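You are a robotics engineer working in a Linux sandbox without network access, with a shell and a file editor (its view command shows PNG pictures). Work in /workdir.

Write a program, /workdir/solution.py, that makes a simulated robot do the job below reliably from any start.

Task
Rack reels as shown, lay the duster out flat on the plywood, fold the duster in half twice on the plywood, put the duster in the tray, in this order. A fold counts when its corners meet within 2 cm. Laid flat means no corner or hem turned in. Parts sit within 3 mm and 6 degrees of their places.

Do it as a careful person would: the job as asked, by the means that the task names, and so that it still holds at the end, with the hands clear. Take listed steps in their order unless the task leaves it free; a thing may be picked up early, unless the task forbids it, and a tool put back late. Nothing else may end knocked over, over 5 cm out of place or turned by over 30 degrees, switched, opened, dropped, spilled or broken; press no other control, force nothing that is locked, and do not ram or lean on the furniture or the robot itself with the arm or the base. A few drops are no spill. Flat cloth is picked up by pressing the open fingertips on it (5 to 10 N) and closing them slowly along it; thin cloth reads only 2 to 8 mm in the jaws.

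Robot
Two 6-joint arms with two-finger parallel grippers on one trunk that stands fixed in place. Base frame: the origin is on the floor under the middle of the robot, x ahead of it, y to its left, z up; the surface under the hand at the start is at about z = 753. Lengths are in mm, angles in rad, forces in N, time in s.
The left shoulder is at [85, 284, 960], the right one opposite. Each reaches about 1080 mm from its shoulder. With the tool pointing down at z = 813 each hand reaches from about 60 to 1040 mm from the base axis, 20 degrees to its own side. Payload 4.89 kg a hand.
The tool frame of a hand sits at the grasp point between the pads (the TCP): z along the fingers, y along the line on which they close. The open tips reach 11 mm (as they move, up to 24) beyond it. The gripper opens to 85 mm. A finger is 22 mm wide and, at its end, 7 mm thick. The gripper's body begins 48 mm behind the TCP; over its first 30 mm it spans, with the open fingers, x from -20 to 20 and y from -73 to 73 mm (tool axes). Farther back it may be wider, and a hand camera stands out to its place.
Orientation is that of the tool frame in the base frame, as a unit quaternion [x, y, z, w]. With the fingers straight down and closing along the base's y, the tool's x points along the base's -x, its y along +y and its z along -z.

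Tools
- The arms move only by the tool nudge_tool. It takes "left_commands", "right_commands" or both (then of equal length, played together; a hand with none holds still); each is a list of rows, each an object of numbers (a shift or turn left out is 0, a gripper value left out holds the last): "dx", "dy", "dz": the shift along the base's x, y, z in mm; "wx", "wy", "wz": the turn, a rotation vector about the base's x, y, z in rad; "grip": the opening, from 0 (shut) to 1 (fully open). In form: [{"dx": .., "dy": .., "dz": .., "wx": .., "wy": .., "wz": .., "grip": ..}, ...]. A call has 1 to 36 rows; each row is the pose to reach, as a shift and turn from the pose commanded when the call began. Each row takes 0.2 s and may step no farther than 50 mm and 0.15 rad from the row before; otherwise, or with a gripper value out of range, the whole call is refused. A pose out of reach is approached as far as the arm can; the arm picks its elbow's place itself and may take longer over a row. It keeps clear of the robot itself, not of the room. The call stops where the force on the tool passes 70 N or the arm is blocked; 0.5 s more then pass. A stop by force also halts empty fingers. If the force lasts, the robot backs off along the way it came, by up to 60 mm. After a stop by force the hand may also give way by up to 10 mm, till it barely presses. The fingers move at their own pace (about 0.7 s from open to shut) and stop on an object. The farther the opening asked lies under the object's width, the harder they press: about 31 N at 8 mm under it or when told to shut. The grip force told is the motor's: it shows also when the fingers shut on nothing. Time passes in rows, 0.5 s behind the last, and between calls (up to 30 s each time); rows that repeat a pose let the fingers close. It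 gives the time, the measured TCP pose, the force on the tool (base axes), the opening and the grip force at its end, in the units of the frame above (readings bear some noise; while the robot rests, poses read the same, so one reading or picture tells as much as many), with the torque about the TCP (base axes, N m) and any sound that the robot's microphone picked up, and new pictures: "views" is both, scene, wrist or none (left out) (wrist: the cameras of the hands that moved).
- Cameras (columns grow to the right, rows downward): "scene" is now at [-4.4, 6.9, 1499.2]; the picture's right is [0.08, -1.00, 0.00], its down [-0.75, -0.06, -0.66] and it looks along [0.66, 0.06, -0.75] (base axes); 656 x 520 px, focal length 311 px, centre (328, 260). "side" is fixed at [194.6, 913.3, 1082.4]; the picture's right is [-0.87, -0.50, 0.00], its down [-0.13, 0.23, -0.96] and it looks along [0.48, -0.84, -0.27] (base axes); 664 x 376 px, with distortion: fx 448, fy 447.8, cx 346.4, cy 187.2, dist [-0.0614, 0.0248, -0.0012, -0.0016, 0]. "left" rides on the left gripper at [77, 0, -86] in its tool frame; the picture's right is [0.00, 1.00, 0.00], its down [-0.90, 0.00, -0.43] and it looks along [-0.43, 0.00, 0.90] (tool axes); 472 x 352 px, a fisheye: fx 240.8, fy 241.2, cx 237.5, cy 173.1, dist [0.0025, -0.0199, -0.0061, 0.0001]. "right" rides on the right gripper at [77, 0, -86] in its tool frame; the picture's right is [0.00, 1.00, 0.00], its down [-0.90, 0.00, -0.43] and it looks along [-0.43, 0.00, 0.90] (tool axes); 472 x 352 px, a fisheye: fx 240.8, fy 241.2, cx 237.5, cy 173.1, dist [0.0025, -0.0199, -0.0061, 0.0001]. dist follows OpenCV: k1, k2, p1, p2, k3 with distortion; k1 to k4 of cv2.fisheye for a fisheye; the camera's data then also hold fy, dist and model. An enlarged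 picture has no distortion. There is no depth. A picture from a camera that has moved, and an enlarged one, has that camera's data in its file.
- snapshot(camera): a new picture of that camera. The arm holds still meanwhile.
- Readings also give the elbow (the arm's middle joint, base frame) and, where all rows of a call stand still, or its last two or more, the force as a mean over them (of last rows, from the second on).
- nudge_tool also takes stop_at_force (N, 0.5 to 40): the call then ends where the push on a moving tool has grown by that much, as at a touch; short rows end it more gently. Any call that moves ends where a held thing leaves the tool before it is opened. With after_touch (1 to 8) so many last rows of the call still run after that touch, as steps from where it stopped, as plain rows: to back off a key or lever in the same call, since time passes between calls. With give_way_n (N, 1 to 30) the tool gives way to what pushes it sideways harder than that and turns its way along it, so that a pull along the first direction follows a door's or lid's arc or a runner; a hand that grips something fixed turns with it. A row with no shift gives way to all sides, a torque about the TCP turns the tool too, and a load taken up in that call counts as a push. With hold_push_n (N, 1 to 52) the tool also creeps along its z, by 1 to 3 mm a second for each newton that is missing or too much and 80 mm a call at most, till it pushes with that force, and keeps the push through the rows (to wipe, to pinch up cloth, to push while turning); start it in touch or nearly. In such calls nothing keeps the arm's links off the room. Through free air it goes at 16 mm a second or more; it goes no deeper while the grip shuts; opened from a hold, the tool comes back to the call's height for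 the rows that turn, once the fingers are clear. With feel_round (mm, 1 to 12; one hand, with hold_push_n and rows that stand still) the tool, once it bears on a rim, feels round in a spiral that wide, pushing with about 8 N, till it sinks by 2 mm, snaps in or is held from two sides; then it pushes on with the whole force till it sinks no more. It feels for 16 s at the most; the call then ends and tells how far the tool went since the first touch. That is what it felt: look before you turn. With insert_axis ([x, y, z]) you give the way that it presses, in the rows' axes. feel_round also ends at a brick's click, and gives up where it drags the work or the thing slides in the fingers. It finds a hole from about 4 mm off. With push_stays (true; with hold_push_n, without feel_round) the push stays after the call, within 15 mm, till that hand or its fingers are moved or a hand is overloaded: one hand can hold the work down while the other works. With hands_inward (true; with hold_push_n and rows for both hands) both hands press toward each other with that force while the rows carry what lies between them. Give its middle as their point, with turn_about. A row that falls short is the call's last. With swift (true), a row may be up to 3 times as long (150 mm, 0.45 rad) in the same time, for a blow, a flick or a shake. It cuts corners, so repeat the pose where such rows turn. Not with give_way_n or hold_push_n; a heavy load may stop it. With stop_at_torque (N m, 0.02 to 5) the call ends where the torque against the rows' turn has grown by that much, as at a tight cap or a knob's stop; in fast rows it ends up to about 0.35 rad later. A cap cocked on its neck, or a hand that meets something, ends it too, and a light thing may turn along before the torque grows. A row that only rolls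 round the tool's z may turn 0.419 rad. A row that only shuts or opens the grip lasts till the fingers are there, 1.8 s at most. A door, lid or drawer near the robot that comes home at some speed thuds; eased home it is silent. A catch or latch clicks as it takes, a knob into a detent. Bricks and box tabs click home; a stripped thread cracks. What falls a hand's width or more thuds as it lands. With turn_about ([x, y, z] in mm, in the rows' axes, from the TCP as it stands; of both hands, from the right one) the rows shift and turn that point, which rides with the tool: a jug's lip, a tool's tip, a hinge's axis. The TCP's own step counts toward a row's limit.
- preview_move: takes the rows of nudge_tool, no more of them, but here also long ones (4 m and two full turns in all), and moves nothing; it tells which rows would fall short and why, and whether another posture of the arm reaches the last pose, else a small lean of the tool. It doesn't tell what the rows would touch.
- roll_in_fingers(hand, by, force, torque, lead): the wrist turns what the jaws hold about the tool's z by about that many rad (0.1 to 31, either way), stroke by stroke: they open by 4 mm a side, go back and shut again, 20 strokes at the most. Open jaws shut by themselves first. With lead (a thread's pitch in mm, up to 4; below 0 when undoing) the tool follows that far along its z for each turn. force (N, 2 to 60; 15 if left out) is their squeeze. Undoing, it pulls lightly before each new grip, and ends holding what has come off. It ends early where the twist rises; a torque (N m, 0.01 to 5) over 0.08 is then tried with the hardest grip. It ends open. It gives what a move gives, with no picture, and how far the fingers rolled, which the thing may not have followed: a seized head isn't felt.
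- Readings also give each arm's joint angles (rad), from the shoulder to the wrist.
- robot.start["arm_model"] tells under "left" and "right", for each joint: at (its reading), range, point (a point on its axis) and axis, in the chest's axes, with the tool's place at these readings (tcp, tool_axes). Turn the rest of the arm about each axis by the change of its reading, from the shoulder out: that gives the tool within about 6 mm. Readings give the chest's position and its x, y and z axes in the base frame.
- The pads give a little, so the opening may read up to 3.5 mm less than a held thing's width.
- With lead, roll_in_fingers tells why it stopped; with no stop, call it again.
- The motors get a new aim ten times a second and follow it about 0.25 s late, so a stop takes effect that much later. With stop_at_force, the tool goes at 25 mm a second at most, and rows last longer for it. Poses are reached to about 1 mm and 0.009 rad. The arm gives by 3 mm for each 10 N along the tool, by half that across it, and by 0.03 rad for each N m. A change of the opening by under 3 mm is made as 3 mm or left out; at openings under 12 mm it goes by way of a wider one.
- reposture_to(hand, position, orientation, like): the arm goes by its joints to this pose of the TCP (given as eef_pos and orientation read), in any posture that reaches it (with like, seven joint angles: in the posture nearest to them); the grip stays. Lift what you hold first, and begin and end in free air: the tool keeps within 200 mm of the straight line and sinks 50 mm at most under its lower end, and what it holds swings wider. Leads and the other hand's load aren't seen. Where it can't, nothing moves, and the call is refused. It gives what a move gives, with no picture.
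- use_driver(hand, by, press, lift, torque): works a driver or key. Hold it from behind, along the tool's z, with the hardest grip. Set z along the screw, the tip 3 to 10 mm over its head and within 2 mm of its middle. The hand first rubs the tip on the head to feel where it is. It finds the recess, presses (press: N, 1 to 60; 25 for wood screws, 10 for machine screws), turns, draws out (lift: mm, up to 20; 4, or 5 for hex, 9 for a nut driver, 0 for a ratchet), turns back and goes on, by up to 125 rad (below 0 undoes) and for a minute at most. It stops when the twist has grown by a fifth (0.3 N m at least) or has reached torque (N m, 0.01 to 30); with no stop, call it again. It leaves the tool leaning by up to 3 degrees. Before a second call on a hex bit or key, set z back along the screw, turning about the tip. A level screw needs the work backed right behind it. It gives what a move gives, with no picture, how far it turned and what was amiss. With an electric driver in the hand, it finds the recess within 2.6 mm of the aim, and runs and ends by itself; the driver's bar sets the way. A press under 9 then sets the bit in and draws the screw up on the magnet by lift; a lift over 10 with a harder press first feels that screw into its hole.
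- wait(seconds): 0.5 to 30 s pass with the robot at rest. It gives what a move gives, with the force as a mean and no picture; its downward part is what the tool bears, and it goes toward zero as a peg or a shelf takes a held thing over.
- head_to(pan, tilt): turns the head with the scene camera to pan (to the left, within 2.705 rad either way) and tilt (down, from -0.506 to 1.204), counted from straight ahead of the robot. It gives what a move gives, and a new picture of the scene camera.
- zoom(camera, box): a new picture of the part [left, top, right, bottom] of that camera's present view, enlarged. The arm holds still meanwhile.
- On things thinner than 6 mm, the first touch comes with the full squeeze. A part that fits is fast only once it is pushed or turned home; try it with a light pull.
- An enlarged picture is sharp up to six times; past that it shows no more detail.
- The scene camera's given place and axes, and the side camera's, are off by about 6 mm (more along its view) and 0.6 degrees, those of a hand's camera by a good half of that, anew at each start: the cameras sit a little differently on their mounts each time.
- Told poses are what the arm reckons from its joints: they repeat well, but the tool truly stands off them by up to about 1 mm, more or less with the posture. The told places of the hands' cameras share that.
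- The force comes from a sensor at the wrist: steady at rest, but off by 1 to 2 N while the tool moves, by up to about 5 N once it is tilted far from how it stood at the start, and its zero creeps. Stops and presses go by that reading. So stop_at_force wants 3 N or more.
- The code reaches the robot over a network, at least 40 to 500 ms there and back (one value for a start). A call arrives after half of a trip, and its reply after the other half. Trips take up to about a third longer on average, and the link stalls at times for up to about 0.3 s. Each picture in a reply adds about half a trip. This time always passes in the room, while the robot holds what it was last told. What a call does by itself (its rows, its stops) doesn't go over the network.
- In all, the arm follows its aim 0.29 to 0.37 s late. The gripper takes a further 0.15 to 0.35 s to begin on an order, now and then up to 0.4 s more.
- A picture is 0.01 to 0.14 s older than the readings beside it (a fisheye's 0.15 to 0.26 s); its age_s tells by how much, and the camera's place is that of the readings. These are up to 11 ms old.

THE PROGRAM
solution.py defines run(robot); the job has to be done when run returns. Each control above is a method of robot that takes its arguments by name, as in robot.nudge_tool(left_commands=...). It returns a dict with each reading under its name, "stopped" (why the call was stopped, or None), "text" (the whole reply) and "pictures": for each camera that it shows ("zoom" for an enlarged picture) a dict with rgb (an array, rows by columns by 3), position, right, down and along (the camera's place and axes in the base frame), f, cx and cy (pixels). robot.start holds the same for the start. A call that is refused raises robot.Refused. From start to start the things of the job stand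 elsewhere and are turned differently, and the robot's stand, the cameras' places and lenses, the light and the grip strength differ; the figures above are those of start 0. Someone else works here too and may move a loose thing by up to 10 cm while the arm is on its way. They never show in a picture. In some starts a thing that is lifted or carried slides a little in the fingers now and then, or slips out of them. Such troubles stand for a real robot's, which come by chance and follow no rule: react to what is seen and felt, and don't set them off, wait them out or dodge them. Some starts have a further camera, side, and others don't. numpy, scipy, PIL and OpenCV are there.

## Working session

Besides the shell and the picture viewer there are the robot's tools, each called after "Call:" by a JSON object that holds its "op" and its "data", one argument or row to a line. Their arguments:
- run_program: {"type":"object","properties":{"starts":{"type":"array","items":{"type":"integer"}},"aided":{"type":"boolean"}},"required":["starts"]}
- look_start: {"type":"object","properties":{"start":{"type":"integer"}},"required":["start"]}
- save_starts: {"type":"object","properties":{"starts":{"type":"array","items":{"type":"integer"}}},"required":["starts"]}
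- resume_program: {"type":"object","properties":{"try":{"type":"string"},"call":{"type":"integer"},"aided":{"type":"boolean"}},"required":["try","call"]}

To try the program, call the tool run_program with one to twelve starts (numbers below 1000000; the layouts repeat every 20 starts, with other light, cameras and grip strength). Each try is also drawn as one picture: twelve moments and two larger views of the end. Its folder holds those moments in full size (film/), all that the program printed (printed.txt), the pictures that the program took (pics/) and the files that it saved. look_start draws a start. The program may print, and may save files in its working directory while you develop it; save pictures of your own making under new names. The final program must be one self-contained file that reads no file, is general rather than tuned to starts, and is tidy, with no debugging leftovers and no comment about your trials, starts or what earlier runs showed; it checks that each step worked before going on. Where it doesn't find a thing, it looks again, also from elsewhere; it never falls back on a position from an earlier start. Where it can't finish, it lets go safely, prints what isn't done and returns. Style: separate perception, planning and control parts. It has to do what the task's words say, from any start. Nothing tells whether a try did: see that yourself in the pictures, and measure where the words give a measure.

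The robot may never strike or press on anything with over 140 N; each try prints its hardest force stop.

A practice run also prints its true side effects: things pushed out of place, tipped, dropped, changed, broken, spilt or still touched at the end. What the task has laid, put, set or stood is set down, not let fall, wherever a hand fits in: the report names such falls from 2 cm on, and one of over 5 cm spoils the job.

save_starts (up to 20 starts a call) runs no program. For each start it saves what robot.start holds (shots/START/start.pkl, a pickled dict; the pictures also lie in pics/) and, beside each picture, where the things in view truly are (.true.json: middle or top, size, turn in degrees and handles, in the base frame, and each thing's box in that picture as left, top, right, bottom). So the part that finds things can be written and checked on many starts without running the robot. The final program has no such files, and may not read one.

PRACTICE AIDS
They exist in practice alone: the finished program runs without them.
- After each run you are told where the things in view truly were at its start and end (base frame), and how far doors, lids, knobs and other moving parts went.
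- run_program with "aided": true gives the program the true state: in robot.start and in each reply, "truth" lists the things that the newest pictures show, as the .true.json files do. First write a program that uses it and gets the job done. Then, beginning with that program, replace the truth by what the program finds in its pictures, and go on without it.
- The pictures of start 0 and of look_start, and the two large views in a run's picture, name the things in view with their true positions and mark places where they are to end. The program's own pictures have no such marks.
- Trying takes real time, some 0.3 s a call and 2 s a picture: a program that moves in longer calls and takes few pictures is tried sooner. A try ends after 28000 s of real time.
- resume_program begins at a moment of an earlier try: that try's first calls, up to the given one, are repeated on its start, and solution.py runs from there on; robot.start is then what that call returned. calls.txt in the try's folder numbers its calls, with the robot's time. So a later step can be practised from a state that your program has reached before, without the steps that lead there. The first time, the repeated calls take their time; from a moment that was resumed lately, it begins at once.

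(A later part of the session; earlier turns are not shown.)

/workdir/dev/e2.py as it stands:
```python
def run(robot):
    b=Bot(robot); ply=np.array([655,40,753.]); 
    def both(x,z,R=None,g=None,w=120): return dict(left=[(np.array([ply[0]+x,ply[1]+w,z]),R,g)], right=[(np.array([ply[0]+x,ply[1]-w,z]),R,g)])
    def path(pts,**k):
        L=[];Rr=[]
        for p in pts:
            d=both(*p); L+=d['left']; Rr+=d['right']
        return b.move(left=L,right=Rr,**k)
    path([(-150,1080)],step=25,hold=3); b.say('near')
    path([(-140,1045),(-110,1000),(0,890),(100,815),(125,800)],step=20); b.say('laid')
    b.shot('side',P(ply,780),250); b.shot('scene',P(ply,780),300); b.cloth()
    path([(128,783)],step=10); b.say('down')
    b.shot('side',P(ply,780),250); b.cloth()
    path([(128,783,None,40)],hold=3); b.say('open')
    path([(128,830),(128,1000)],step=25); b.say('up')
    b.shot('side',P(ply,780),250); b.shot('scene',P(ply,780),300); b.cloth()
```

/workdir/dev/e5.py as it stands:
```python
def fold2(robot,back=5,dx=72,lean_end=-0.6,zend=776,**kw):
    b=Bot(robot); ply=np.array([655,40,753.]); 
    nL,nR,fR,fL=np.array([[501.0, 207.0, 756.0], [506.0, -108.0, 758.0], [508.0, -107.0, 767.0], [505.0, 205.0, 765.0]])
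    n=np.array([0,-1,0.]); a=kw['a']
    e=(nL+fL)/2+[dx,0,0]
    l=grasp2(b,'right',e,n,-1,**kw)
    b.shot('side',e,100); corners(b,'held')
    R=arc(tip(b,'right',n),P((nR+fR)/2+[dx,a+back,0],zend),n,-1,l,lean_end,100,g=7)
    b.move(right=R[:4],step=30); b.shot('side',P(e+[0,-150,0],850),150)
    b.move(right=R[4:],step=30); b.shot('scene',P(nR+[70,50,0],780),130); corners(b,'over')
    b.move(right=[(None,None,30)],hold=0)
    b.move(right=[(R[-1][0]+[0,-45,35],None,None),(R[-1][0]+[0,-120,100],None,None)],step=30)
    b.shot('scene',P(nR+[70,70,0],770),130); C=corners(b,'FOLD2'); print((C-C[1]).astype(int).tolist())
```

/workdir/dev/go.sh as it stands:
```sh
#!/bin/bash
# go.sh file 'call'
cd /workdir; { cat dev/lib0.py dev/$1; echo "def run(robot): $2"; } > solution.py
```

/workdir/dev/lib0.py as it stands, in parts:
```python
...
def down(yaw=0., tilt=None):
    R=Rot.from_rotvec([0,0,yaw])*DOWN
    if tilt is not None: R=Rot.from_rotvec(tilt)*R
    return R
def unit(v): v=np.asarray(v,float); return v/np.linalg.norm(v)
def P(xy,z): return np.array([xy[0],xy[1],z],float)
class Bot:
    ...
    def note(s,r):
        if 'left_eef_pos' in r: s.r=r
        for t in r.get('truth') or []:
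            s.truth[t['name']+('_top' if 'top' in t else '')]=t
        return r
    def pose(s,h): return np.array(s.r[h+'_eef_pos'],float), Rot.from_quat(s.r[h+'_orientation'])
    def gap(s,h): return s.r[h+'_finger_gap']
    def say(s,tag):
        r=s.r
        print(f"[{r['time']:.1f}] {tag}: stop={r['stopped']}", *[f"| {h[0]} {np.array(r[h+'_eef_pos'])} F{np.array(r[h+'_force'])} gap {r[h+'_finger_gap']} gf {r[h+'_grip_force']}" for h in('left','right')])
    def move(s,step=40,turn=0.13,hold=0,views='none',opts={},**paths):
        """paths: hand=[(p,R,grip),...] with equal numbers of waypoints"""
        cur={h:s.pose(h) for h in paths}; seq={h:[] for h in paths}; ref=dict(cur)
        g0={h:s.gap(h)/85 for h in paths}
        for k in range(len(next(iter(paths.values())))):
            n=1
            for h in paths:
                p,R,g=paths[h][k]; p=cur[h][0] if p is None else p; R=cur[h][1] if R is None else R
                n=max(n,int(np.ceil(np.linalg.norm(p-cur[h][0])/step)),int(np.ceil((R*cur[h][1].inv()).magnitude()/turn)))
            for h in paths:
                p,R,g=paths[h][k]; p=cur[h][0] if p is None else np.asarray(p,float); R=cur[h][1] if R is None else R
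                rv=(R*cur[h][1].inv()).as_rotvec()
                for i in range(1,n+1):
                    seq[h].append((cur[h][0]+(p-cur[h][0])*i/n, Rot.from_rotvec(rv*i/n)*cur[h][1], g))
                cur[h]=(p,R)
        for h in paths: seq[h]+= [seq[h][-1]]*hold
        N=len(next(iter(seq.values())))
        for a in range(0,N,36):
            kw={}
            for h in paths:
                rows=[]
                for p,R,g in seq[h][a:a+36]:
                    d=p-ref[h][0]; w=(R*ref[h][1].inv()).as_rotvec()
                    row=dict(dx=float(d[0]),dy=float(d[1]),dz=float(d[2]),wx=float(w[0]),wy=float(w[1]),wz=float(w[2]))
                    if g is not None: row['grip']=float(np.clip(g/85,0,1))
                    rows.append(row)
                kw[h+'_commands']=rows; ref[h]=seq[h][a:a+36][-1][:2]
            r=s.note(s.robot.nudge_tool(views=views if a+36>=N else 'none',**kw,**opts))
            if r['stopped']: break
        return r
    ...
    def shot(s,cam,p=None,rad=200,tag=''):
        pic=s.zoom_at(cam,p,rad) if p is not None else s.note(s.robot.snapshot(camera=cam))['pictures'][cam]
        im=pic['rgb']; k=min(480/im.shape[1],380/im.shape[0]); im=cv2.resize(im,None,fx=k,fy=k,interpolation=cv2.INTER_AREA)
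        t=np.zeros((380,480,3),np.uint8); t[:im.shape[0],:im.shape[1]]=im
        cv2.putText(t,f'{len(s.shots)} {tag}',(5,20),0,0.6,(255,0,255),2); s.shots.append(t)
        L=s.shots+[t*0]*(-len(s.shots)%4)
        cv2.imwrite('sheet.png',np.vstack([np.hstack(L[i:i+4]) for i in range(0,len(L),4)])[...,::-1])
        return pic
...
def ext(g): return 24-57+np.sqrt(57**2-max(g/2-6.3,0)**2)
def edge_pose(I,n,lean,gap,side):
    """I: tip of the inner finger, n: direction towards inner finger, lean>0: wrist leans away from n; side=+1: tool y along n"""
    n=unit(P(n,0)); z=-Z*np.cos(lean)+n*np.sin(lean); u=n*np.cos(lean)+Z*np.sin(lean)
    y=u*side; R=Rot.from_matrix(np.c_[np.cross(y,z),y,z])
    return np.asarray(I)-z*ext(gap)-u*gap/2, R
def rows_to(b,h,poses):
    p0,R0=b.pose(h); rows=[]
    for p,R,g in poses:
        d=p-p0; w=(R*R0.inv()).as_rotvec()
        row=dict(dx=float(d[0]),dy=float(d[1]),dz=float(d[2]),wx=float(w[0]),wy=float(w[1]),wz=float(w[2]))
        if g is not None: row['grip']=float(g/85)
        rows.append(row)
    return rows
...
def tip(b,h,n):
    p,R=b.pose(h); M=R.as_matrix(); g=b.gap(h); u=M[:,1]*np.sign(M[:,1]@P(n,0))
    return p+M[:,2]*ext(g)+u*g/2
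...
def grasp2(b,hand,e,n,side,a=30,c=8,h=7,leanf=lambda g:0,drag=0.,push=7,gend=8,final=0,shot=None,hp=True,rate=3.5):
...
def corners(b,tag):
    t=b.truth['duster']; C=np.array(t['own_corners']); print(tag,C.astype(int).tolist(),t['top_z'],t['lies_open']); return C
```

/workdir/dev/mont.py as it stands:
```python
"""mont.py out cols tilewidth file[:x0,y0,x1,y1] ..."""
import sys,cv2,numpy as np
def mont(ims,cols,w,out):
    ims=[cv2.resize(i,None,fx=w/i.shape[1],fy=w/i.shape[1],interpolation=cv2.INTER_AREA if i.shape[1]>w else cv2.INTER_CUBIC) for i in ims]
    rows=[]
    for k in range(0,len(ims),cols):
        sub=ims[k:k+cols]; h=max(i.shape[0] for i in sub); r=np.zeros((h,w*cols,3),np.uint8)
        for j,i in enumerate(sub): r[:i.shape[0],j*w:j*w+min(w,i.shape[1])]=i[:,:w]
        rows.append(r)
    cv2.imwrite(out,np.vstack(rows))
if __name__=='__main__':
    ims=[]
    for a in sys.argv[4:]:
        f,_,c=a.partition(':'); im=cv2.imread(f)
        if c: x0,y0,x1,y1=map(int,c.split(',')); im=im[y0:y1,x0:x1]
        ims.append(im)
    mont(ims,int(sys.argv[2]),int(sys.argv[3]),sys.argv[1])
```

View /workdir/dev/o.png

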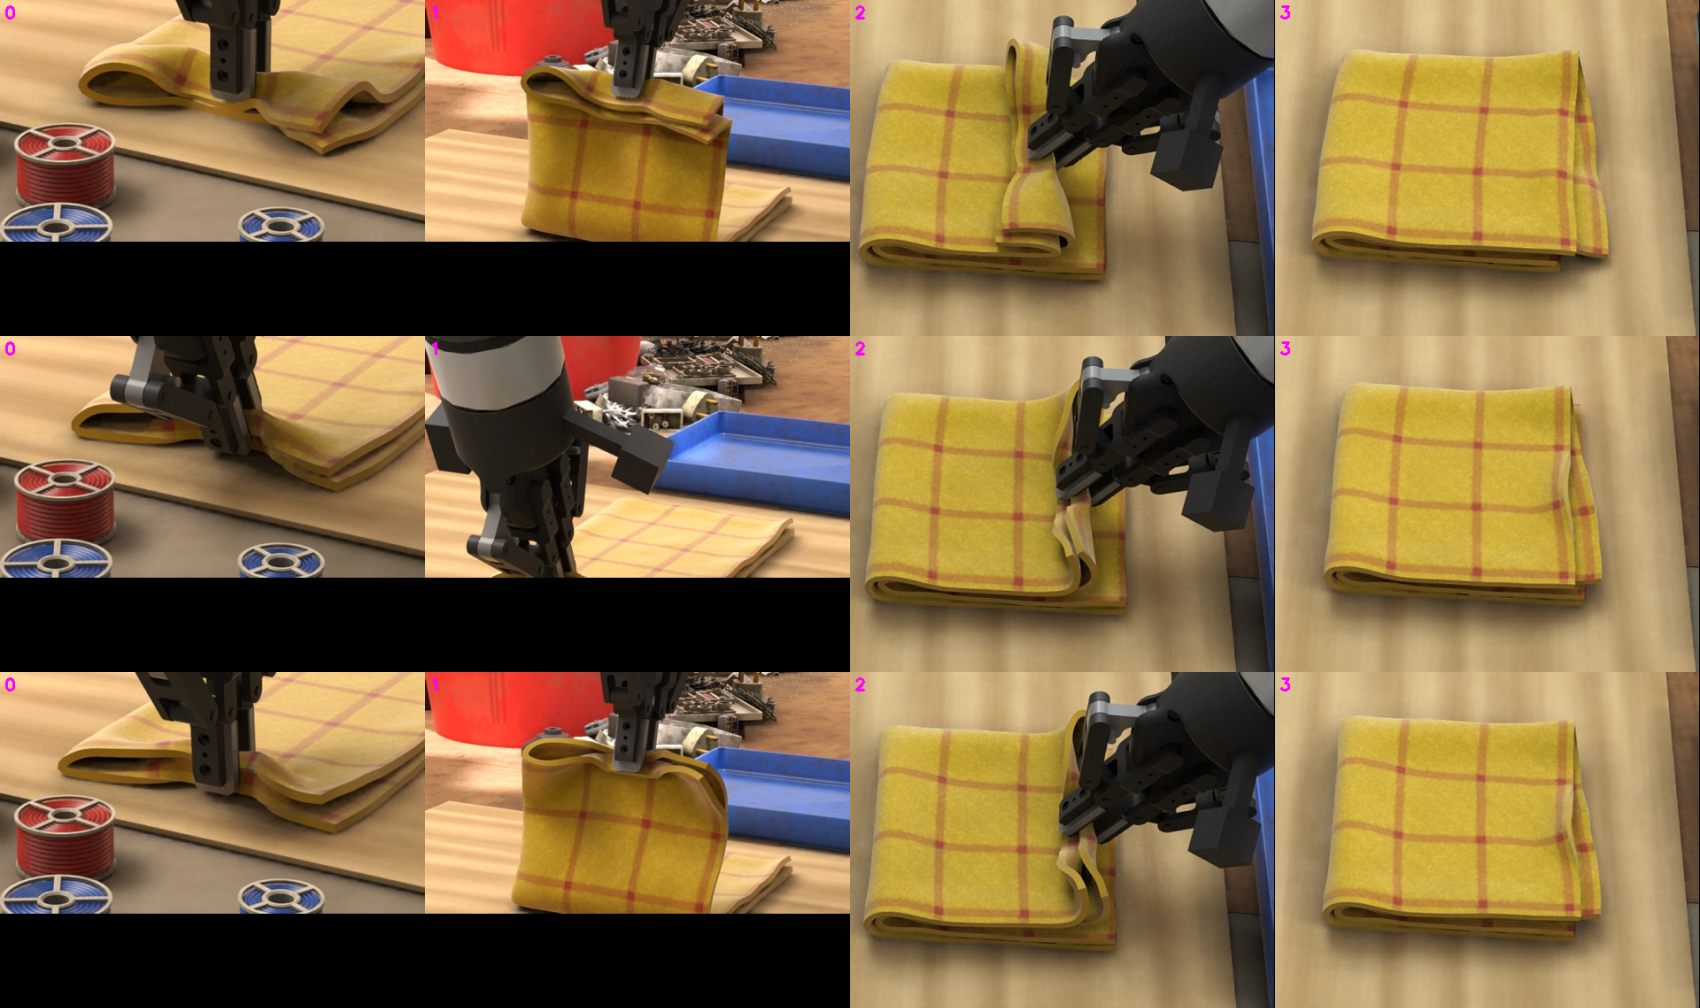

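```bash
cd /workdir; cat > dev/e6.py <<'EOF'
def carry(robot,e,n,side,back=0,lift=190,lean_end=0.5,lean_air=0.2,**kw):
    b=Bot(robot); tray=np.array([578,-302,754.]); mid=np.array([583,-27,754.])
    e=P(e,754); n=unit(P(n,0)); a=kw['a']
    b.move(right=[(b.pose('right')[0]+Z*20,down(0),None)])
    l=grasp2(b,'right',e,n,side,**kw)
    b.shot('side',e,110); b.shot('scene',e,110); corners(b,'held')
    I0=tip(b,'right',n); I1=I0+tray-mid; g=b.gap('right')
    W=lambda I,l: edge_pose(I,n,l,g,side)+(None,)
    b.move(right=[W(I0+n*10+Z*50,l),W(I0+n*60+Z*130,lean_air),W(I0+n*80+Z*lift,lean_air)],step=25); b.shot('scene',P(mid,850),170); b.shot('side',P(mid,850),170); corners(b,'hang')
    b.move(right=[W(I1+n*90+Z*lift,lean_air),W(I1+n*90+Z*125,lean_air)],step=25); b.shot('scene',P(tray,820),190); corners(b,'touch')
    b.move(right=[W(I1+n*60+Z*85,(lean_air+lean_end)/2),W(I1+n*15+Z*35,lean_end),W(I1+Z*4,lean_end)],step=15); b.shot('scene',P(tray,780),150); corners(b,'down')
    b.move(right=[(None,None,40)]); p=b.pose('right')[0]
    b.move(right=[(p-n*15+Z*25,None,None),(p-n*30+Z*80,None,None),(p+[150,-50,180],None,None)],step=25)
    b.shot('scene',P(tray,770),150); C=corners(b,'END'); print((C-C[1]).astype(int).tolist())
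EOF
dev/go.sh e6.py "carry(robot,[583,52],[0,-1],-1,a=42,c=8,h=14,gend=14,leanf=lambda g:min(0.6,np.arcsin(min(1,15/g))))"
```

```text
(no output)
```

Call:
{"op": "resume_program", "data": {
  "try": "008_start0",
  "call": 55,
  "aided": true
}}

```text
start 0: the program ran to its end; ended at 100 s after 18 calls; force stops 0; side effects: none; picture: runs/010_start0/film.png
truly, at the start (base frame, mm): reel rack middle [814.0, 392.0, 795.0], turned 85.0 degrees; large red reel middle [680.0, 369.0, 762.0], turned -77.0 degrees; large green reel middle [678.0, 286.0, 762.0], turned -169.0 degrees; large blue reel middle [671.0, 478.0, 762.0], turned -104.0 degrees; medium red reel middle [599.0, 299.0, 762.0], turned -101.0 degrees; medium green reel middle [498.0, 451.0, 762.0], turned -20.0 degrees; medium blue reel middle [556.0, 372.0, 762.0], turned 31.0 degrees; small red reel middle [507.0, 516.0, 762.0], turned 79.0 degrees; small green reel middle [595.0, 459.0, 762.0], turned 118.0 degrees; small blue reel middle [480.0, 329.0, 762.0], turned -114.0 degrees; duster middle [712.0, 77.0, 771.0], its own corners [[668.0, 107.0, 756.0], [689.0, 0.0, 756.0], [818.0, -20.0, 758.0], [689.0, 206.0, 757.0]], 36% lying open; plywood top [655.0, 40.0, 753.0], turned -90.0 degrees; tray top [578.0, -302.0, 754.0], turned -90.0 degrees; tray middle [578.0, -302.0, 765.0], turned -90.0 degrees
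truly, at the end (base frame, mm): reel rack middle [814.0, 392.0, 795.0], turned 85.0 degrees; large red reel middle [680.0, 369.0, 762.0], turned -77.0 degrees; large green reel middle [678.0, 286.0, 762.0], turned -169.0 degrees; large blue reel middle [671.0, 478.0, 762.0], turned -104.0 degrees; medium red reel middle [599.0, 299.0, 762.0], turned -101.0 degrees; medium green reel middle [498.0, 451.0, 762.0], turned -20.0 degrees; medium blue reel middle [556.0, 372.0, 762.0], turned 31.0 degrees; small red reel middle [507.0, 516.0, 762.0], turned 79.0 degrees; small green reel middle [595.0, 459.0, 762.0], turned 118.0 degrees; small blue reel middle [480.0, 329.0, 762.0], turned -114.0 degrees; duster middle [581.0, -294.0, 770.0], its own corners [[499.0, -367.0, 762.0], [512.0, -300.0, 757.0], [520.0, -351.0, 757.0], [508.0, -381.0, 757.0]], 26% lying open; plywood top [655.0, 40.0, 753.0], turned -90.0 degrees; tray top [578.0, -302.0, 754.0], turned -90.0 degrees; relay middle [795.0, -411.0, 791.0], turned -13.0 degrees; shard middle [808.0, -326.0, 757.0], turned 147.0 degrees; wire coil middle [779.0, -448.0, 800.0], turned -83.0 degrees
off [ 0.1 -1.6  1.6] [-1.8, 2.2, 8.2]
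closed 15.5 6.1 [-0.9, 1.5, 3.7]
held [[507, -98, 774], [507, -107, 757], [508, -106, 762], [515, -115, 771]] 786.0 0.25
hang [[511, -94, 846], [528, -26, 801], [518, -62, 821], [520, -79, 823]] 977.0 0.1
touch [[508, -386, 783], [512, -309, 757], [518, -353, 757], [518, -370, 759]] 914.0 0.11
down [[501, -372, 762], [512, -306, 757], [523, -354, 757], [510, -386, 757]] 794.0 0.25
END [[499, -367, 762], [512, -300, 757], [520, -351, 757], [508, -381, 757]] 798.0 0.26
[[-13, -67, 5], [0, 0, 0], [8, -51, 0], [-4, -81, 0]]
```

```bash
cd /workdir; dev/go.sh e6.py "carry(robot,[570,-108],[0,1],1,a=40,c=12,h=14,gend=14,leanf=lambda g:min(0.6,np.arcsin(min(1,15/g))))"
```

```text
(no output)
```

Call:
{"op": "resume_program", "data": {
  "try": "008_start0",
  "call": 55,
  "aided": true
}}

```text
start 0: the program ran to its end; ended at 98 s after 18 calls; force stops 0; side effects: none; picture: runs/011_start0/film.png
truly, at the start (base frame, mm): reel rack middle [814.0, 392.0, 795.0], turned 85.0 degrees; large red reel middle [680.0, 369.0, 762.0], turned -77.0 degrees; large green reel middle [678.0, 286.0, 762.0], turned -169.0 degrees; large blue reel middle [671.0, 478.0, 762.0], turned -104.0 degrees; medium red reel middle [599.0, 299.0, 762.0], turned -101.0 degrees; medium green reel middle [498.0, 451.0, 762.0], turned -20.0 degrees; medium blue reel middle [556.0, 372.0, 762.0], turned 31.0 degrees; small red reel middle [507.0, 516.0, 762.0], turned 79.0 degrees; small green reel middle [595.0, 459.0, 762.0], turned 118.0 degrees; small blue reel middle [480.0, 329.0, 762.0], turned -114.0 degrees; duster middle [712.0, 77.0, 771.0], its own corners [[668.0, 107.0, 756.0], [689.0, 0.0, 756.0], [818.0, -20.0, 758.0], [689.0, 206.0, 757.0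]], 36% lying open; plywood top [655.0, 40.0, 753.0], turned -90.0 degrees; tray top [578.0, -302.0, 754.0], turned -90.0 degrees; tray middle [578.0, -302.0, 765.0], turned -90.0 degrees
truly, at the end (base frame, mm): reel rack middle [814.0, 392.0, 795.0], turned 85.0 degrees; large red reel middle [680.0, 369.0, 762.0], turned -77.0 degrees; large green reel middle [678.0, 286.0, 762.0], turned -169.0 degrees; large blue reel middle [671.0, 478.0, 762.0], turned -104.0 degrees; medium red reel middle [599.0, 299.0, 762.0], turned -101.0 degrees; medium green reel middle [498.0, 451.0, 762.0], turned -20.0 degrees; medium blue reel middle [556.0, 372.0, 762.0], turned 31.0 degrees; small red reel middle [507.0, 516.0, 762.0], turned 79.0 degrees; small green reel middle [595.0, 459.0, 762.0], turned 118.0 degrees; small blue reel middle [480.0, 329.0, 762.0], turned -114.0 degrees; duster middle [576.0, -311.0, 769.0], its own corners [[503.0, -376.0, 773.0], [517.0, -401.0, 757.0], [504.0, -383.0, 761.0], [512.0, -393.0, 770.0]], 26% lying open; plywood top [655.0, 40.0, 753.0], turned -90.0 degrees; tray top [578.0, -302.0, 754.0], turned -90.0 degrees; wire coil middle [779.0, -448.0, 800.0], turned -83.0 degrees; relay middle [795.0, -411.0, 791.0], turned -13.0 degrees; plug middle [716.0, -445.0, 768.0], turned 67.0 degrees
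off [-0.5  2.1  2.1] [-0.9, -2.5, 7.4]
closed 15.9 7.7 [1.1, -1.1, 2.6]
held [[511, -92, 787], [516, -104, 756], [515, -104, 762], [526, -110, 770]] 793.0 0.24
hang [[508, 22, 985], [522, -31, 950], [514, -21, 969], [522, -19, 981]] 986.0 0.1
touch [[503, -244, 921], [518, -297, 888], [510, -286, 906], [518, -284, 918]] 921.0 0.11
down [[507, -366, 791], [524, -388, 765], [508, -375, 771], [519, -382, 781]] 799.0 0.23
END [[503, -376, 773], [517, -401, 757], [504, -383, 761], [512, -393, 770]] 789.0 0.26
[[-14, 25, 16], [0, 0, 0], [-13, 18, 4], [-5, 8, 13]]
```

```bash
cd /workdir; python3 dev/mont.py dev/o.png 1 1600 $(ls runs/*/sheet.png | tail -2)
```

```text
(no output)
```

View /workdir/dev/o.png

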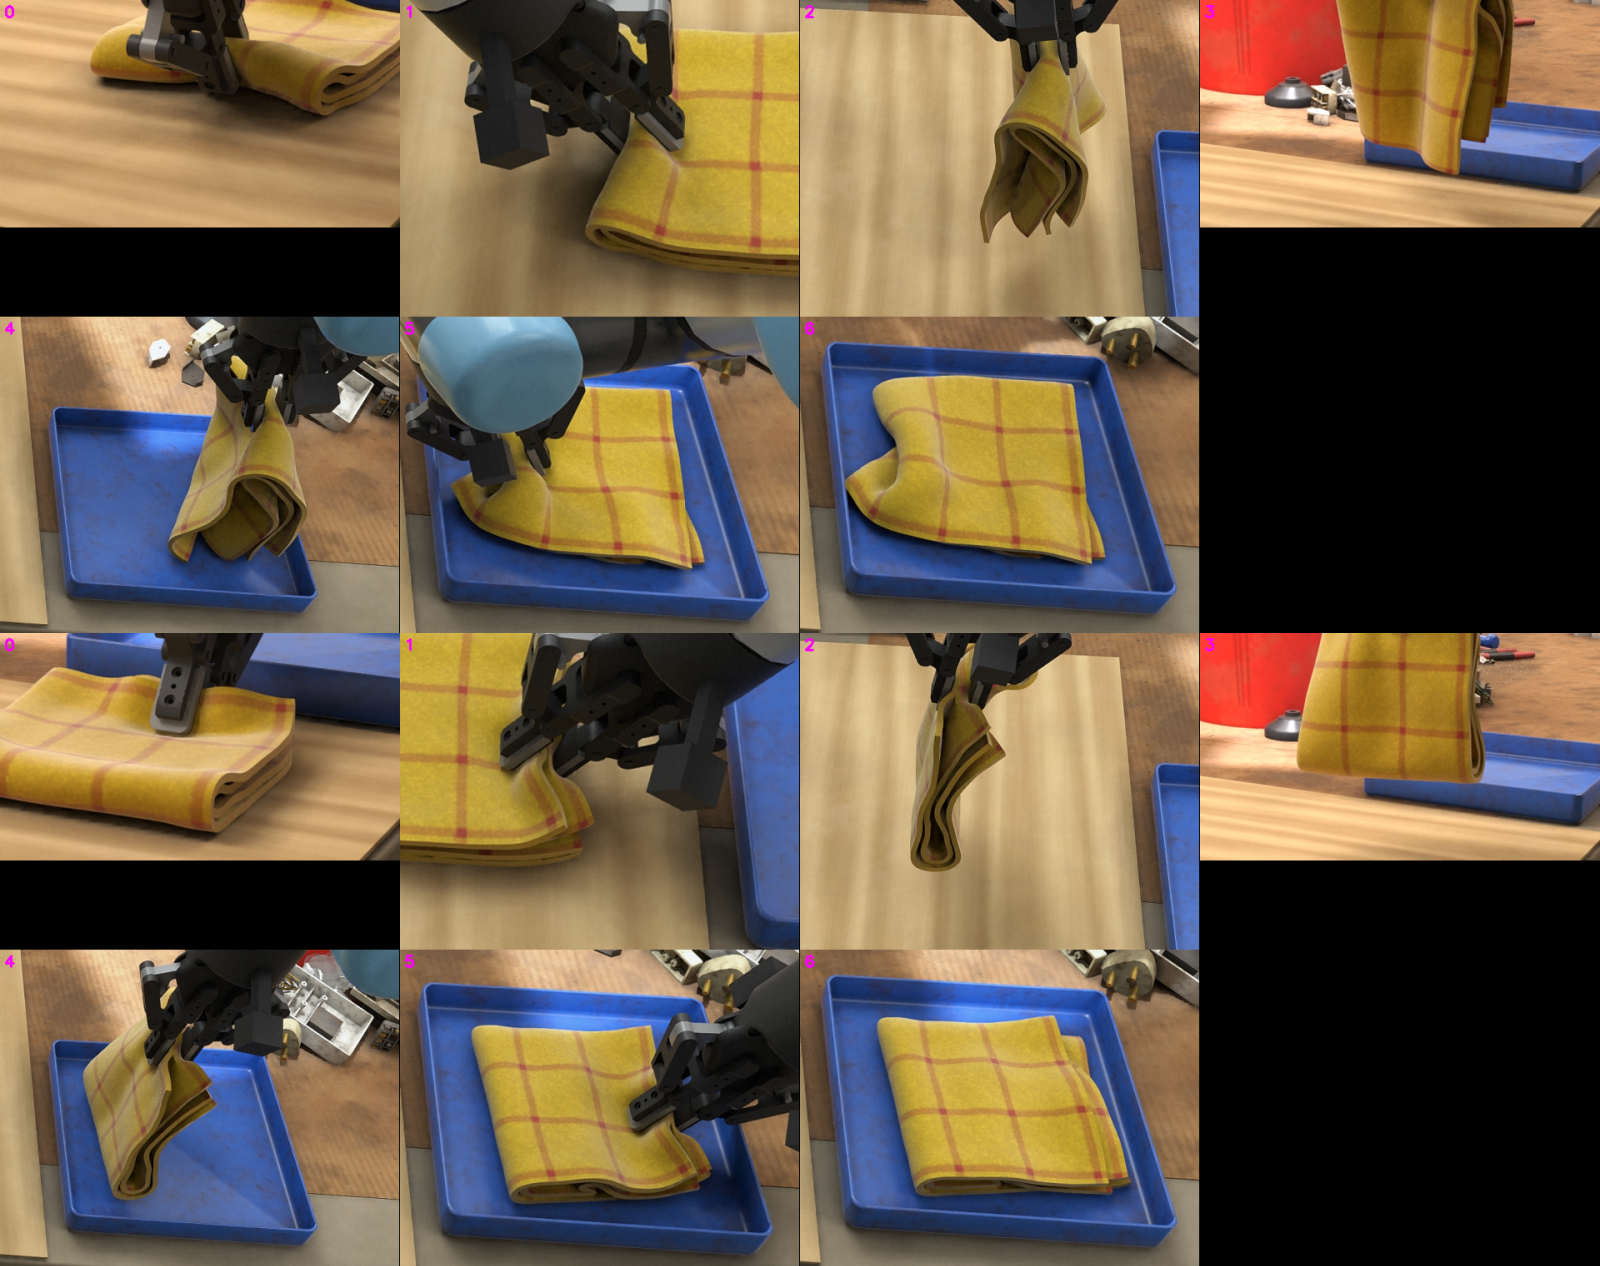

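```bash
cd /workdir; cat > dev/e7.py <<'EOF'
def pcarry(robot,e,yaw,g0=80,push=10,gend=26,lift=110,rel=80):
    b=Bot(robot); tray=np.array([578,-302,754.]); mid=np.array([583,-27,754.])
    R=down(yaw); T=lambda g,h: P(e,753+h+ext(g))
    b.move(right=[(T(g0,90),R,g0),(T(g0,24),R,g0)])
    b.note(b.robot.nudge_tool(right_commands=[dict()]*6,hold_push_n=push,views='none')); b.say('press')
    h=b.pose('right')[0][2]-753-ext(g0); N=int((g0-gend)/3.5)
    poses=[(T(g,h),R,g) for g in np.linspace(g0,gend,N+1)[1:]]; poses+=[(T(gend,h),R,0)]*2
    b.note(b.robot.nudge_tool(right_commands=rows_to(b,'right',poses),hold_push_n=push,views='none')); b.say('closed')
    b.shot('scene',P(e,770),130); corners(b,'held'); p=b.pose('right')[0]
    b.move(right=[(p+Z*lift,None,None)],step=20); b.shot('scene',P(mid,820),150); b.shot('side',P(mid,820),150); corners(b,'hang'); b.say('up')
    q=p+tray-mid
    b.move(right=[(q+Z*lift,None,None)],step=30); b.move(right=[(q+Z*3,None,None)],step=15);  b.shot('scene',P(tray,780),150); corners(b,'down'); b.say('down')
    g=b.gap('right'); poses=[(q+Z*(3+ext(x)-ext(g)),R,x) for x in np.arange(g+5,rel+1,5)]
    b.note(b.robot.nudge_tool(right_commands=rows_to(b,'right',poses),views='none'));  b.shot('scene',P(tray,780),150)
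    b.move(right=[(q+Z*60,None,None),(q+[150,-50,180],None,None)],step=30)
    b.shot('scene',P(tray,770),150); C=corners(b,'END'); print((C-C[1]).astype(int).tolist())
def two(robot,a=36):
    b=Bot(robot); tray=np.array([578,-302,754.]); mid=np.array([583,-27,754.])
    lf=lambda g:min(0.6,max(0.35,np.arcsin(min(1,15/g))))
    nr,nl=np.array([0,1,0.]),np.array([0,-1,0.])
    b.move(right=[(b.pose('right')[0]+Z*20,down(0),None)])
    grasp2(b,'right',P([570,-108],754),nr,1,a=a,c=12,h=14,gend=14,leanf=lf)
    b.move(left=[(np.array([580,130,900.]),down(0,[-0.35,0,0]),None)])
    grasp2(b,'left',P([583,52],754),nl,-1,a=a,c=8,h=14,gend=14,leanf=lf)
    b.shot('scene',mid,150); corners(b,'held')
    pl,pr=b.pose('left')[0],b.pose('right')[0]; d=tray-mid
    M=lambda *vs,**k: b.move(left=[(pl+v,None,None) for v in vs],right=[(pr+v,None,None) for v in vs],**k)
    M(Z*70,step=20); b.shot('scene',P(mid,820),150); b.shot('side',P(mid,820),150); corners(b,'hang'); b.say('up')
    M(d+Z*70,step=30); M(d+Z*1,step=15); b.shot('scene',P(tray,780),150); corners(b,'down'); b.say('down')
    kw={}
    for h,n,side in(('left',nl,-1),('right',nr,1)):
        I=tip(b,h,n); g=b.gap(h); kw[h+'_commands']=rows_to(b,h,[edge_pose(I,n,lf(x),x,side)+(x,) for x in np.linspace(g,42,8)[1:]])
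    b.note(b.robot.nudge_tool(**kw,views='none')); b.say('open'); b.shot('scene',P(tray,780),150); corners(b,'open')
    pl,pr=b.pose('left')[0],b.pose('right')[0]
    b.move(left=[(pl+[0,25,60],None,None),(pl+[0,200,150],None,None)],right=[(pr+[0,-25,60],None,None),(pr+[100,-60,180],None,None)],step=30)
    b.shot('scene',P(tray,770),150); C=corners(b,'END'); print((C-C[1]).astype(int).tolist())
EOF
dev/go.sh e7.py "pcarry(robot,[580,-45],np.pi/2)"
```

```text
(no output)
```

Call:
{"op": "resume_program", "data": {
  "try": "008_start0",
  "call": 55,
  "aided": true
}}

```text
start 0: the program ran to its end; ended at 98 s after 16 calls; force stops 0; side effects: none; picture: runs/012_start0/film.png
truly, at the start (base frame, mm): reel rack middle [814.0, 392.0, 795.0], turned 85.0 degrees; large red reel middle [680.0, 369.0, 762.0], turned -77.0 degrees; large green reel middle [678.0, 286.0, 762.0], turned -169.0 degrees; large blue reel middle [671.0, 478.0, 762.0], turned -104.0 degrees; medium red reel middle [599.0, 299.0, 762.0], turned -101.0 degrees; medium green reel middle [498.0, 451.0, 762.0], turned -20.0 degrees; medium blue reel middle [556.0, 372.0, 762.0], turned 31.0 degrees; small red reel middle [507.0, 516.0, 762.0], turned 79.0 degrees; small green reel middle [595.0, 459.0, 762.0], turned 118.0 degrees; small blue reel middle [480.0, 329.0, 762.0], turned -114.0 degrees; duster middle [712.0, 77.0, 771.0], its own corners [[668.0, 107.0, 756.0], [689.0, 0.0, 756.0], [818.0, -20.0, 758.0], [689.0, 206.0, 757.0]], 36% lying open; plywood top [655.0, 40.0, 753.0], turned -90.0 degrees; tray top [578.0, -302.0, 754.0], turned -90.0 degrees; tray middle [578.0, -302.0, 765.0], turned -90.0 degrees
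truly, at the end (base frame, mm): reel rack middle [814.0, 392.0, 795.0], turned 85.0 degrees; large red reel middle [680.0, 369.0, 762.0], turned -77.0 degrees; large green reel middle [678.0, 286.0, 762.0], turned -169.0 degrees; large blue reel middle [671.0, 478.0, 762.0], turned -104.0 degrees; medium red reel middle [599.0, 299.0, 762.0], turned -101.0 degrees; medium green reel middle [498.0, 451.0, 762.0], turned -20.0 degrees; medium blue reel middle [556.0, 372.0, 762.0], turned 31.0 degrees; small red reel middle [507.0, 516.0, 762.0], turned 79.0 degrees; small green reel middle [595.0, 459.0, 762.0], turned 118.0 degrees; small blue reel middle [480.0, 329.0, 762.0], turned -114.0 degrees; duster middle [570.0, -307.0, 769.0], its own corners [[504.0, -375.0, 775.0], [511.0, -389.0, 758.0], [509.0, -389.0, 764.0], [512.0, -393.0, 771.0]], 24% lying open; plywood top [655.0, 40.0, 753.0], turned -90.0 degrees; tray top [578.0, -302.0, 754.0], turned -90.0 degrees; wire coil middle [779.0, -448.0, 800.0], turned -83.0 degrees; relay middle [795.0, -411.0, 791.0], turned -13.0 degrees; casing middle [755.0, -414.0, 762.0], turned 27.0 degrees
[80.7] press: stop=None | l [ 527.7  384.2 1036.1] F[-0.9  0.4 -0.5] gap 85.1 gf 0.0 | r [580.7 -44.1 778. ] F[-0.7 -1.6  6.8] gap 81.0 gf 2.8
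[85.1] closed: stop=None | l [ 527.7  384.  1036.2] F[-0.7  0.6 -0.5] gap 85.1 gf 0.0 | r [580.6 -44.7 788.9] F[ 0.2 -1.  10.8] gap 18.9 gf 31.0
held [[530, -89, 780], [532, -103, 757], [532, -102, 763], [536, -110, 770]] 805.0 0.18
hang [[547, -102, 851], [563, -112, 831], [556, -111, 835], [546, -114, 851]] 910.0 0.13
[87.1] up: stop=None | l [ 527.9  384.1 1036.1] F[-0.8  0.7 -0.1] gap 85.1 gf 0.2 | r [579.5 -45.8 894.1] F[ 0.6 -0.4 -0.5] gap 17.8 gf 29.5
down [[534, -375, 774], [543, -388, 758], [541, -388, 763], [542, -391, 773]] 814.0 0.17
[92.3] down: stop=None | l [ 527.8  384.2 1036.1] F[ 0.1  0.6 -0.5] gap 85.1 gf 0.1 | r [ 577.  -319.8  795.3] F[-0.6 -1.   9.2] gap 17.8 gf 29.3
END [[504, -375, 775], [511, -389, 758], [509, -389, 764], [512, -393, 771]] 797.0 0.24
[[-7, 14, 17], [0, 0, 0], [-2, 0, 6], [1, -4, 13]]
```

```bash
cd /workdir; dev/go.sh e7.py "two(robot)"
```

```text
(no output)
```

Call:
{"op": "resume_program", "data": {
  "try": "008_start0",
  "call": 55,
  "aided": true
}}

```text
start 0: the program ran to its end; ended at 103 s after 21 calls; force stops 0; side effects: none; picture: runs/013_start0/film.png
truly, at the start (base frame, mm): reel rack middle [814.0, 392.0, 795.0], turned 85.0 degrees; large red reel middle [680.0, 369.0, 762.0], turned -77.0 degrees; large green reel middle [678.0, 286.0, 762.0], turned -169.0 degrees; large blue reel middle [671.0, 478.0, 762.0], turned -104.0 degrees; medium red reel middle [599.0, 299.0, 762.0], turned -101.0 degrees; medium green reel middle [498.0, 451.0, 762.0], turned -20.0 degrees; medium blue reel middle [556.0, 372.0, 762.0], turned 31.0 degrees; small red reel middle [507.0, 516.0, 762.0], turned 79.0 degrees; small green reel middle [595.0, 459.0, 762.0], turned 118.0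 degrees; small blue reel middle [480.0, 329.0, 762.0], turned -114.0 degrees; duster middle [712.0, 77.0, 771.0], its own corners [[668.0, 107.0, 756.0], [689.0, 0.0, 756.0], [818.0, -20.0, 758.0], [689.0, 206.0, 757.0]], 36% lying open; plywood top [655.0, 40.0, 753.0], turned -90.0 degrees; tray top [578.0, -302.0, 754.0], turned -90.0 degrees; tray middle [578.0, -302.0, 765.0], turned -90.0 degrees
truly, at the end (base frame, mm): reel rack middle [814.0, 392.0, 795.0], turned 85.0 degrees; large red reel middle [680.0, 369.0, 762.0], turned -77.0 degrees; large green reel middle [678.0, 286.0, 762.0], turned -169.0 degrees; large blue reel middle [671.0, 478.0, 762.0], turned -104.0 degrees; medium red reel middle [599.0, 299.0, 762.0], turned -101.0 degrees; medium green reel middle [498.0, 451.0, 762.0], turned -20.0 degrees; medium blue reel middle [556.0, 372.0, 762.0], turned 31.0 degrees; small red reel middle [507.0, 516.0, 762.0], turned 79.0 degrees; small green reel middle [595.0, 459.0, 762.0], turned 118.0 degrees; small blue reel middle [480.0, 329.0, 762.0], turned -114.0 degrees; duster middle [576.0, -294.0, 767.0], its own corners [[500.0, -362.0, 774.0], [504.0, -364.0, 757.0], [505.0, -371.0, 762.0], [507.0, -378.0, 770.0]], 26% lying open; plywood top [655.0, 40.0, 753.0], turned -90.0 degrees; tray top [578.0, -305.0, 754.0], turned -90.0 degrees; wire coil middle [779.0, -448.0, 800.0], turned -83.0 degrees; plug middle [716.0, -445.0, 768.0], turned 67.0 degrees; relay middle [795.0, -411.0, 791.0], turned -13.0 degrees
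off [-0.4  1.5  3.8] [-0.9, -3.0, 7.7]
closed 16.3 8.2 [1.2, -1.3, 3.9]
off [ 0.5 -1.5  3.3] [-3.2, 3.9, 7.8]
closed 14.8 4.7 [-2.2, 2.7, 1.9]
held [[510, -93, 780], [521, -100, 757], [515, -102, 762], [520, -107, 778]] 788.0 0.23
hang [[508, -88, 844], [511, -91, 815], [514, -99, 833], [515, -101, 849]] 856.0 0.22
[93.5] up: stop=None | l [583.4  31.9 851.6] F[-1.4  1.1 -1.3] gap 14.4 gf 2.6 | r [569.8 -87.  851.5] F[ 1.6 -0.4  0.8] gap 16.3 gf 7.8
down [[504, -367, 780], [507, -371, 757], [511, -377, 764], [514, -382, 777]] 789.0 0.23
[98.1] down: stop=None | l [ 579.6 -243.2  786.2] F[-1.5  1.8  4.4] gap 14.4 gf 3.3 | r [ 565.3 -363.4  783.7] F[ 0.3 -0.4  4.2] gap 16.3 gf 7.7
[100.2] open: stop=None | l [ 579.4 -235.4  782.7] F[-0.6 -1.3  3.2] gap 43.3 gf 1.2 | r [ 565.5 -369.3  781.9] F[0.  2.2 3.4] gap 43.3 gf 0.9
open [[500, -364, 774], [504, -366, 757], [505, -373, 762], [507, -380, 771]] 788.0 0.25
END [[500, -362, 774], [504, -364, 757], [505, -371, 762], [507, -378, 770]] 789.0 0.26
[[-4, 2, 17], [0, 0, 0], [1, -7, 5], [3, -14, 13]]
```

```bash
cd /workdir; python3 dev/mont.py dev/o.png 1 1600 $(ls runs/*/sheet.png | tail -2)
```

```text
(no output)
```

View /workdir/dev/o.png

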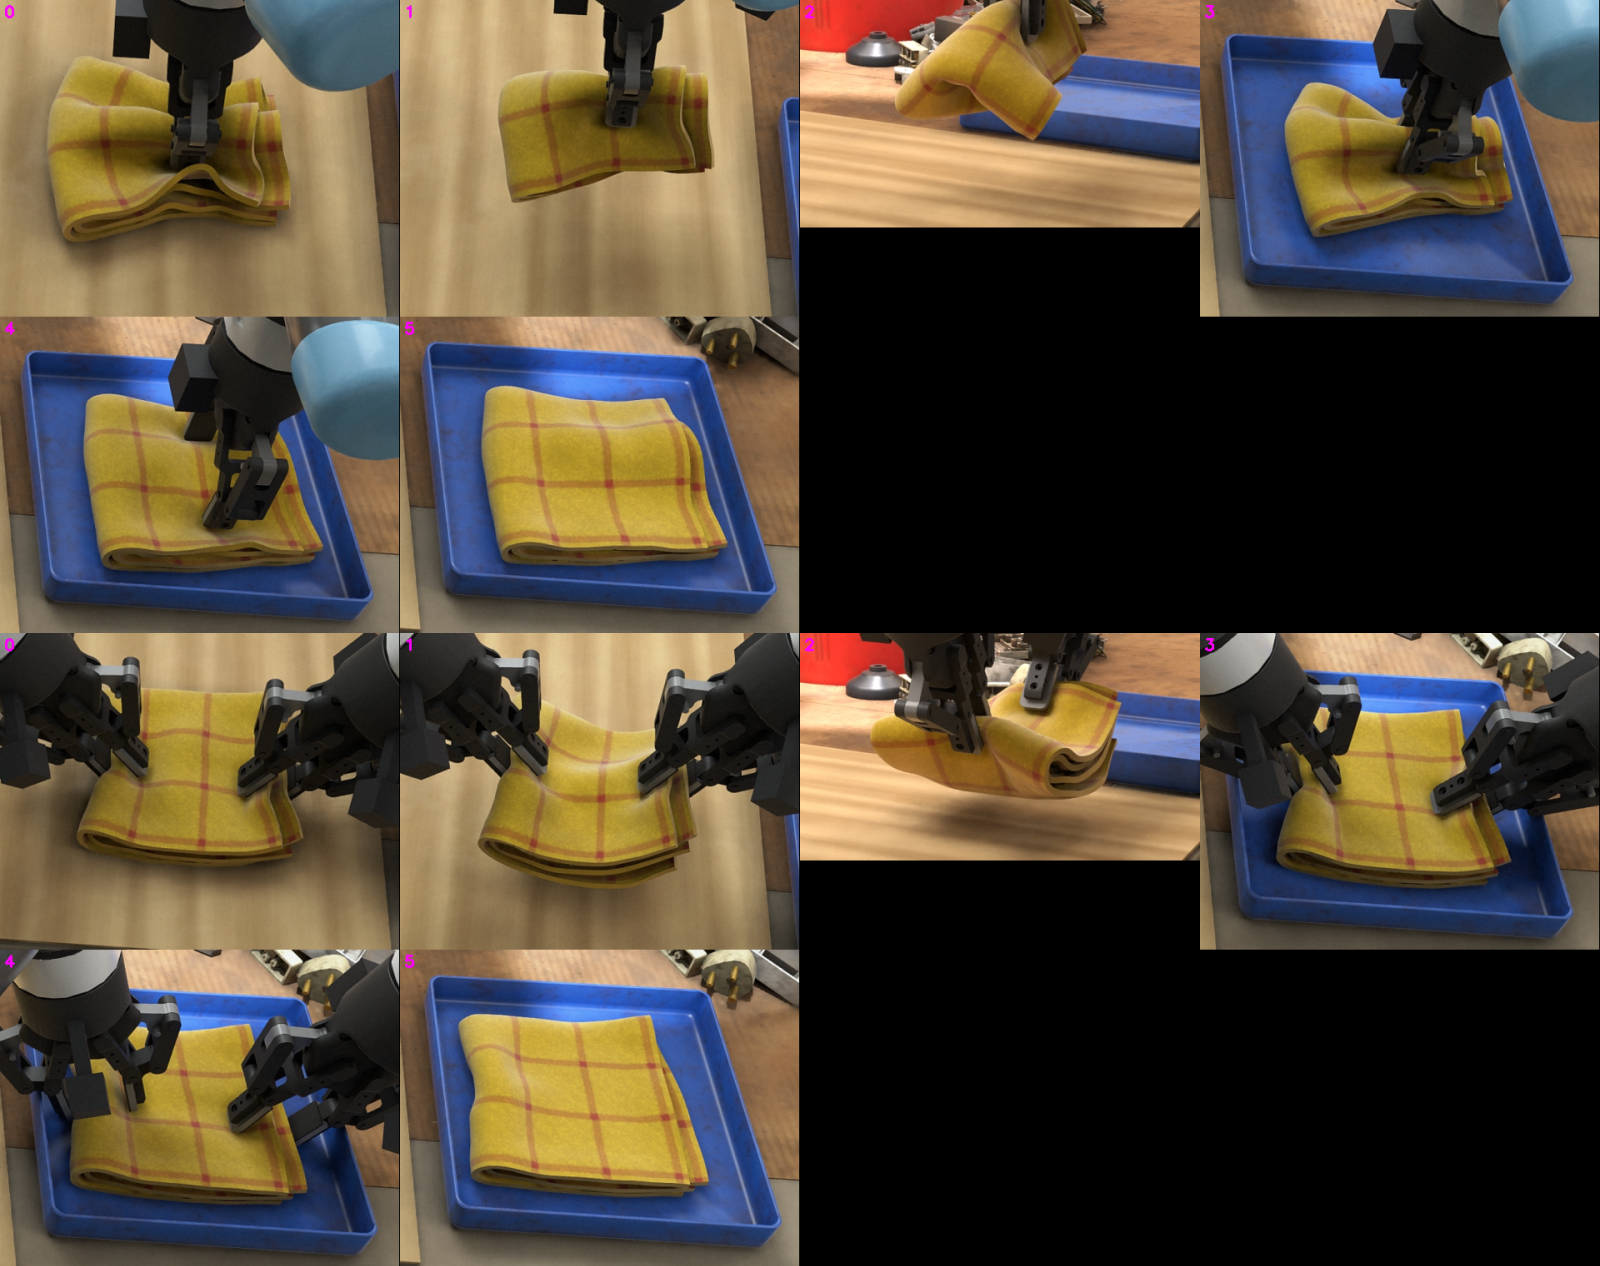

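```bash
cd /workdir
python3 -c "
import json,numpy as np
c=json.load(open('runs/002_start0/pics/005_zoom.json'))
def bp(u,v,z):
    d=np.array(c['along'])+np.array(c['right'])*(u-c['cx'])/c['f']+np.array(c['down'])*(v-c['cy'])/c['f']
    p=np.array(c['position']); return (p+d*(z-p[2])/d[2]).round(1)
for u,v in [(83,303),(232,312),(378,321)]: print(bp(u,v,840))
for u,v in [(98,189),(225,197),(351,205)]: print(bp(u,v,758))
print(bp(45,189,758),bp(152,189,758), bp(219,250,800),bp(236,250,800), bp(178,20,774),bp(196,20,774))
"
cat > dev/e8.py <<'EOF'
def run(robot):
    b=Bot(robot); rk=b.truth['reel rack']; ax=np.array([np.cos(np.radians(rk['yaw'])),np.sin(np.radians(rk['yaw'])),0])
    peg=np.array(rk['centre'])-72*ax
    def z(box): 
        pic=robot.zoom(camera='left',box=box)['pictures']['zoom']; return pic
    for name,zs,d in(('large red',0,54),('medium red',1,44),('small red',2,34)):
        c=np.array(b.truth[name+' reel']['centre']); R=down(np.pi/2)
        zt=774-13+ext(d)
        b.move(left=[(P(c,900),R,d+16),(P(c,830),R,None)]); b.shot('left')
        b.move(left=[(P(c,zt),R,None)],step=20); b.move(left=[(None,None,d-8)]); b.say('grip')
        b.move(left=[(P(c,890),R,None)]); z([177,140,297,290])
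        b.move(left=[(P(peg,890),R,None),(P(peg,zt+95),R,None)]); b.shot('left'); z([177,140,297,290]); b.say('above')
        b.move(left=[(P(peg,zt+24*zs),R,None)],step=10,opts=dict(stop_at_force=5)); b.say('down'); b.shot('side',P(peg,810),80); print(b.truth[name+' reel'])
        b.move(left=[(None,None,d+14)]); b.move(left=[(P(peg,900),R,None)],views='wrist'); print(b.truth[name+' reel'], b.truth['reel rack'])
    b.shot('left')
EOF
cat dev/lib0.py dev/e8.py > solution.py
```

```text
[807.3 317.5 840. ]
[813.8 394.  840. ]
[820.5 469.9 840. ]
[808.5 317.6 758. ]
[814.8 394.1 758. ]
[821.2 470.9 758. ]
[808.6 285.8 758. ] [808.5 350.1 758. ] [813.3 388.8 800. ] [813.3 398.3 800. ] [678.8 365.9 774. ] [678.8 375.2 774. ]
```

```bash
cd /workdir; sed -i 's/-72\*ax/-76*ax/' dev/e8.py; cat dev/lib0.py dev/e8.py > solution.py
```

```text
(no output)
```

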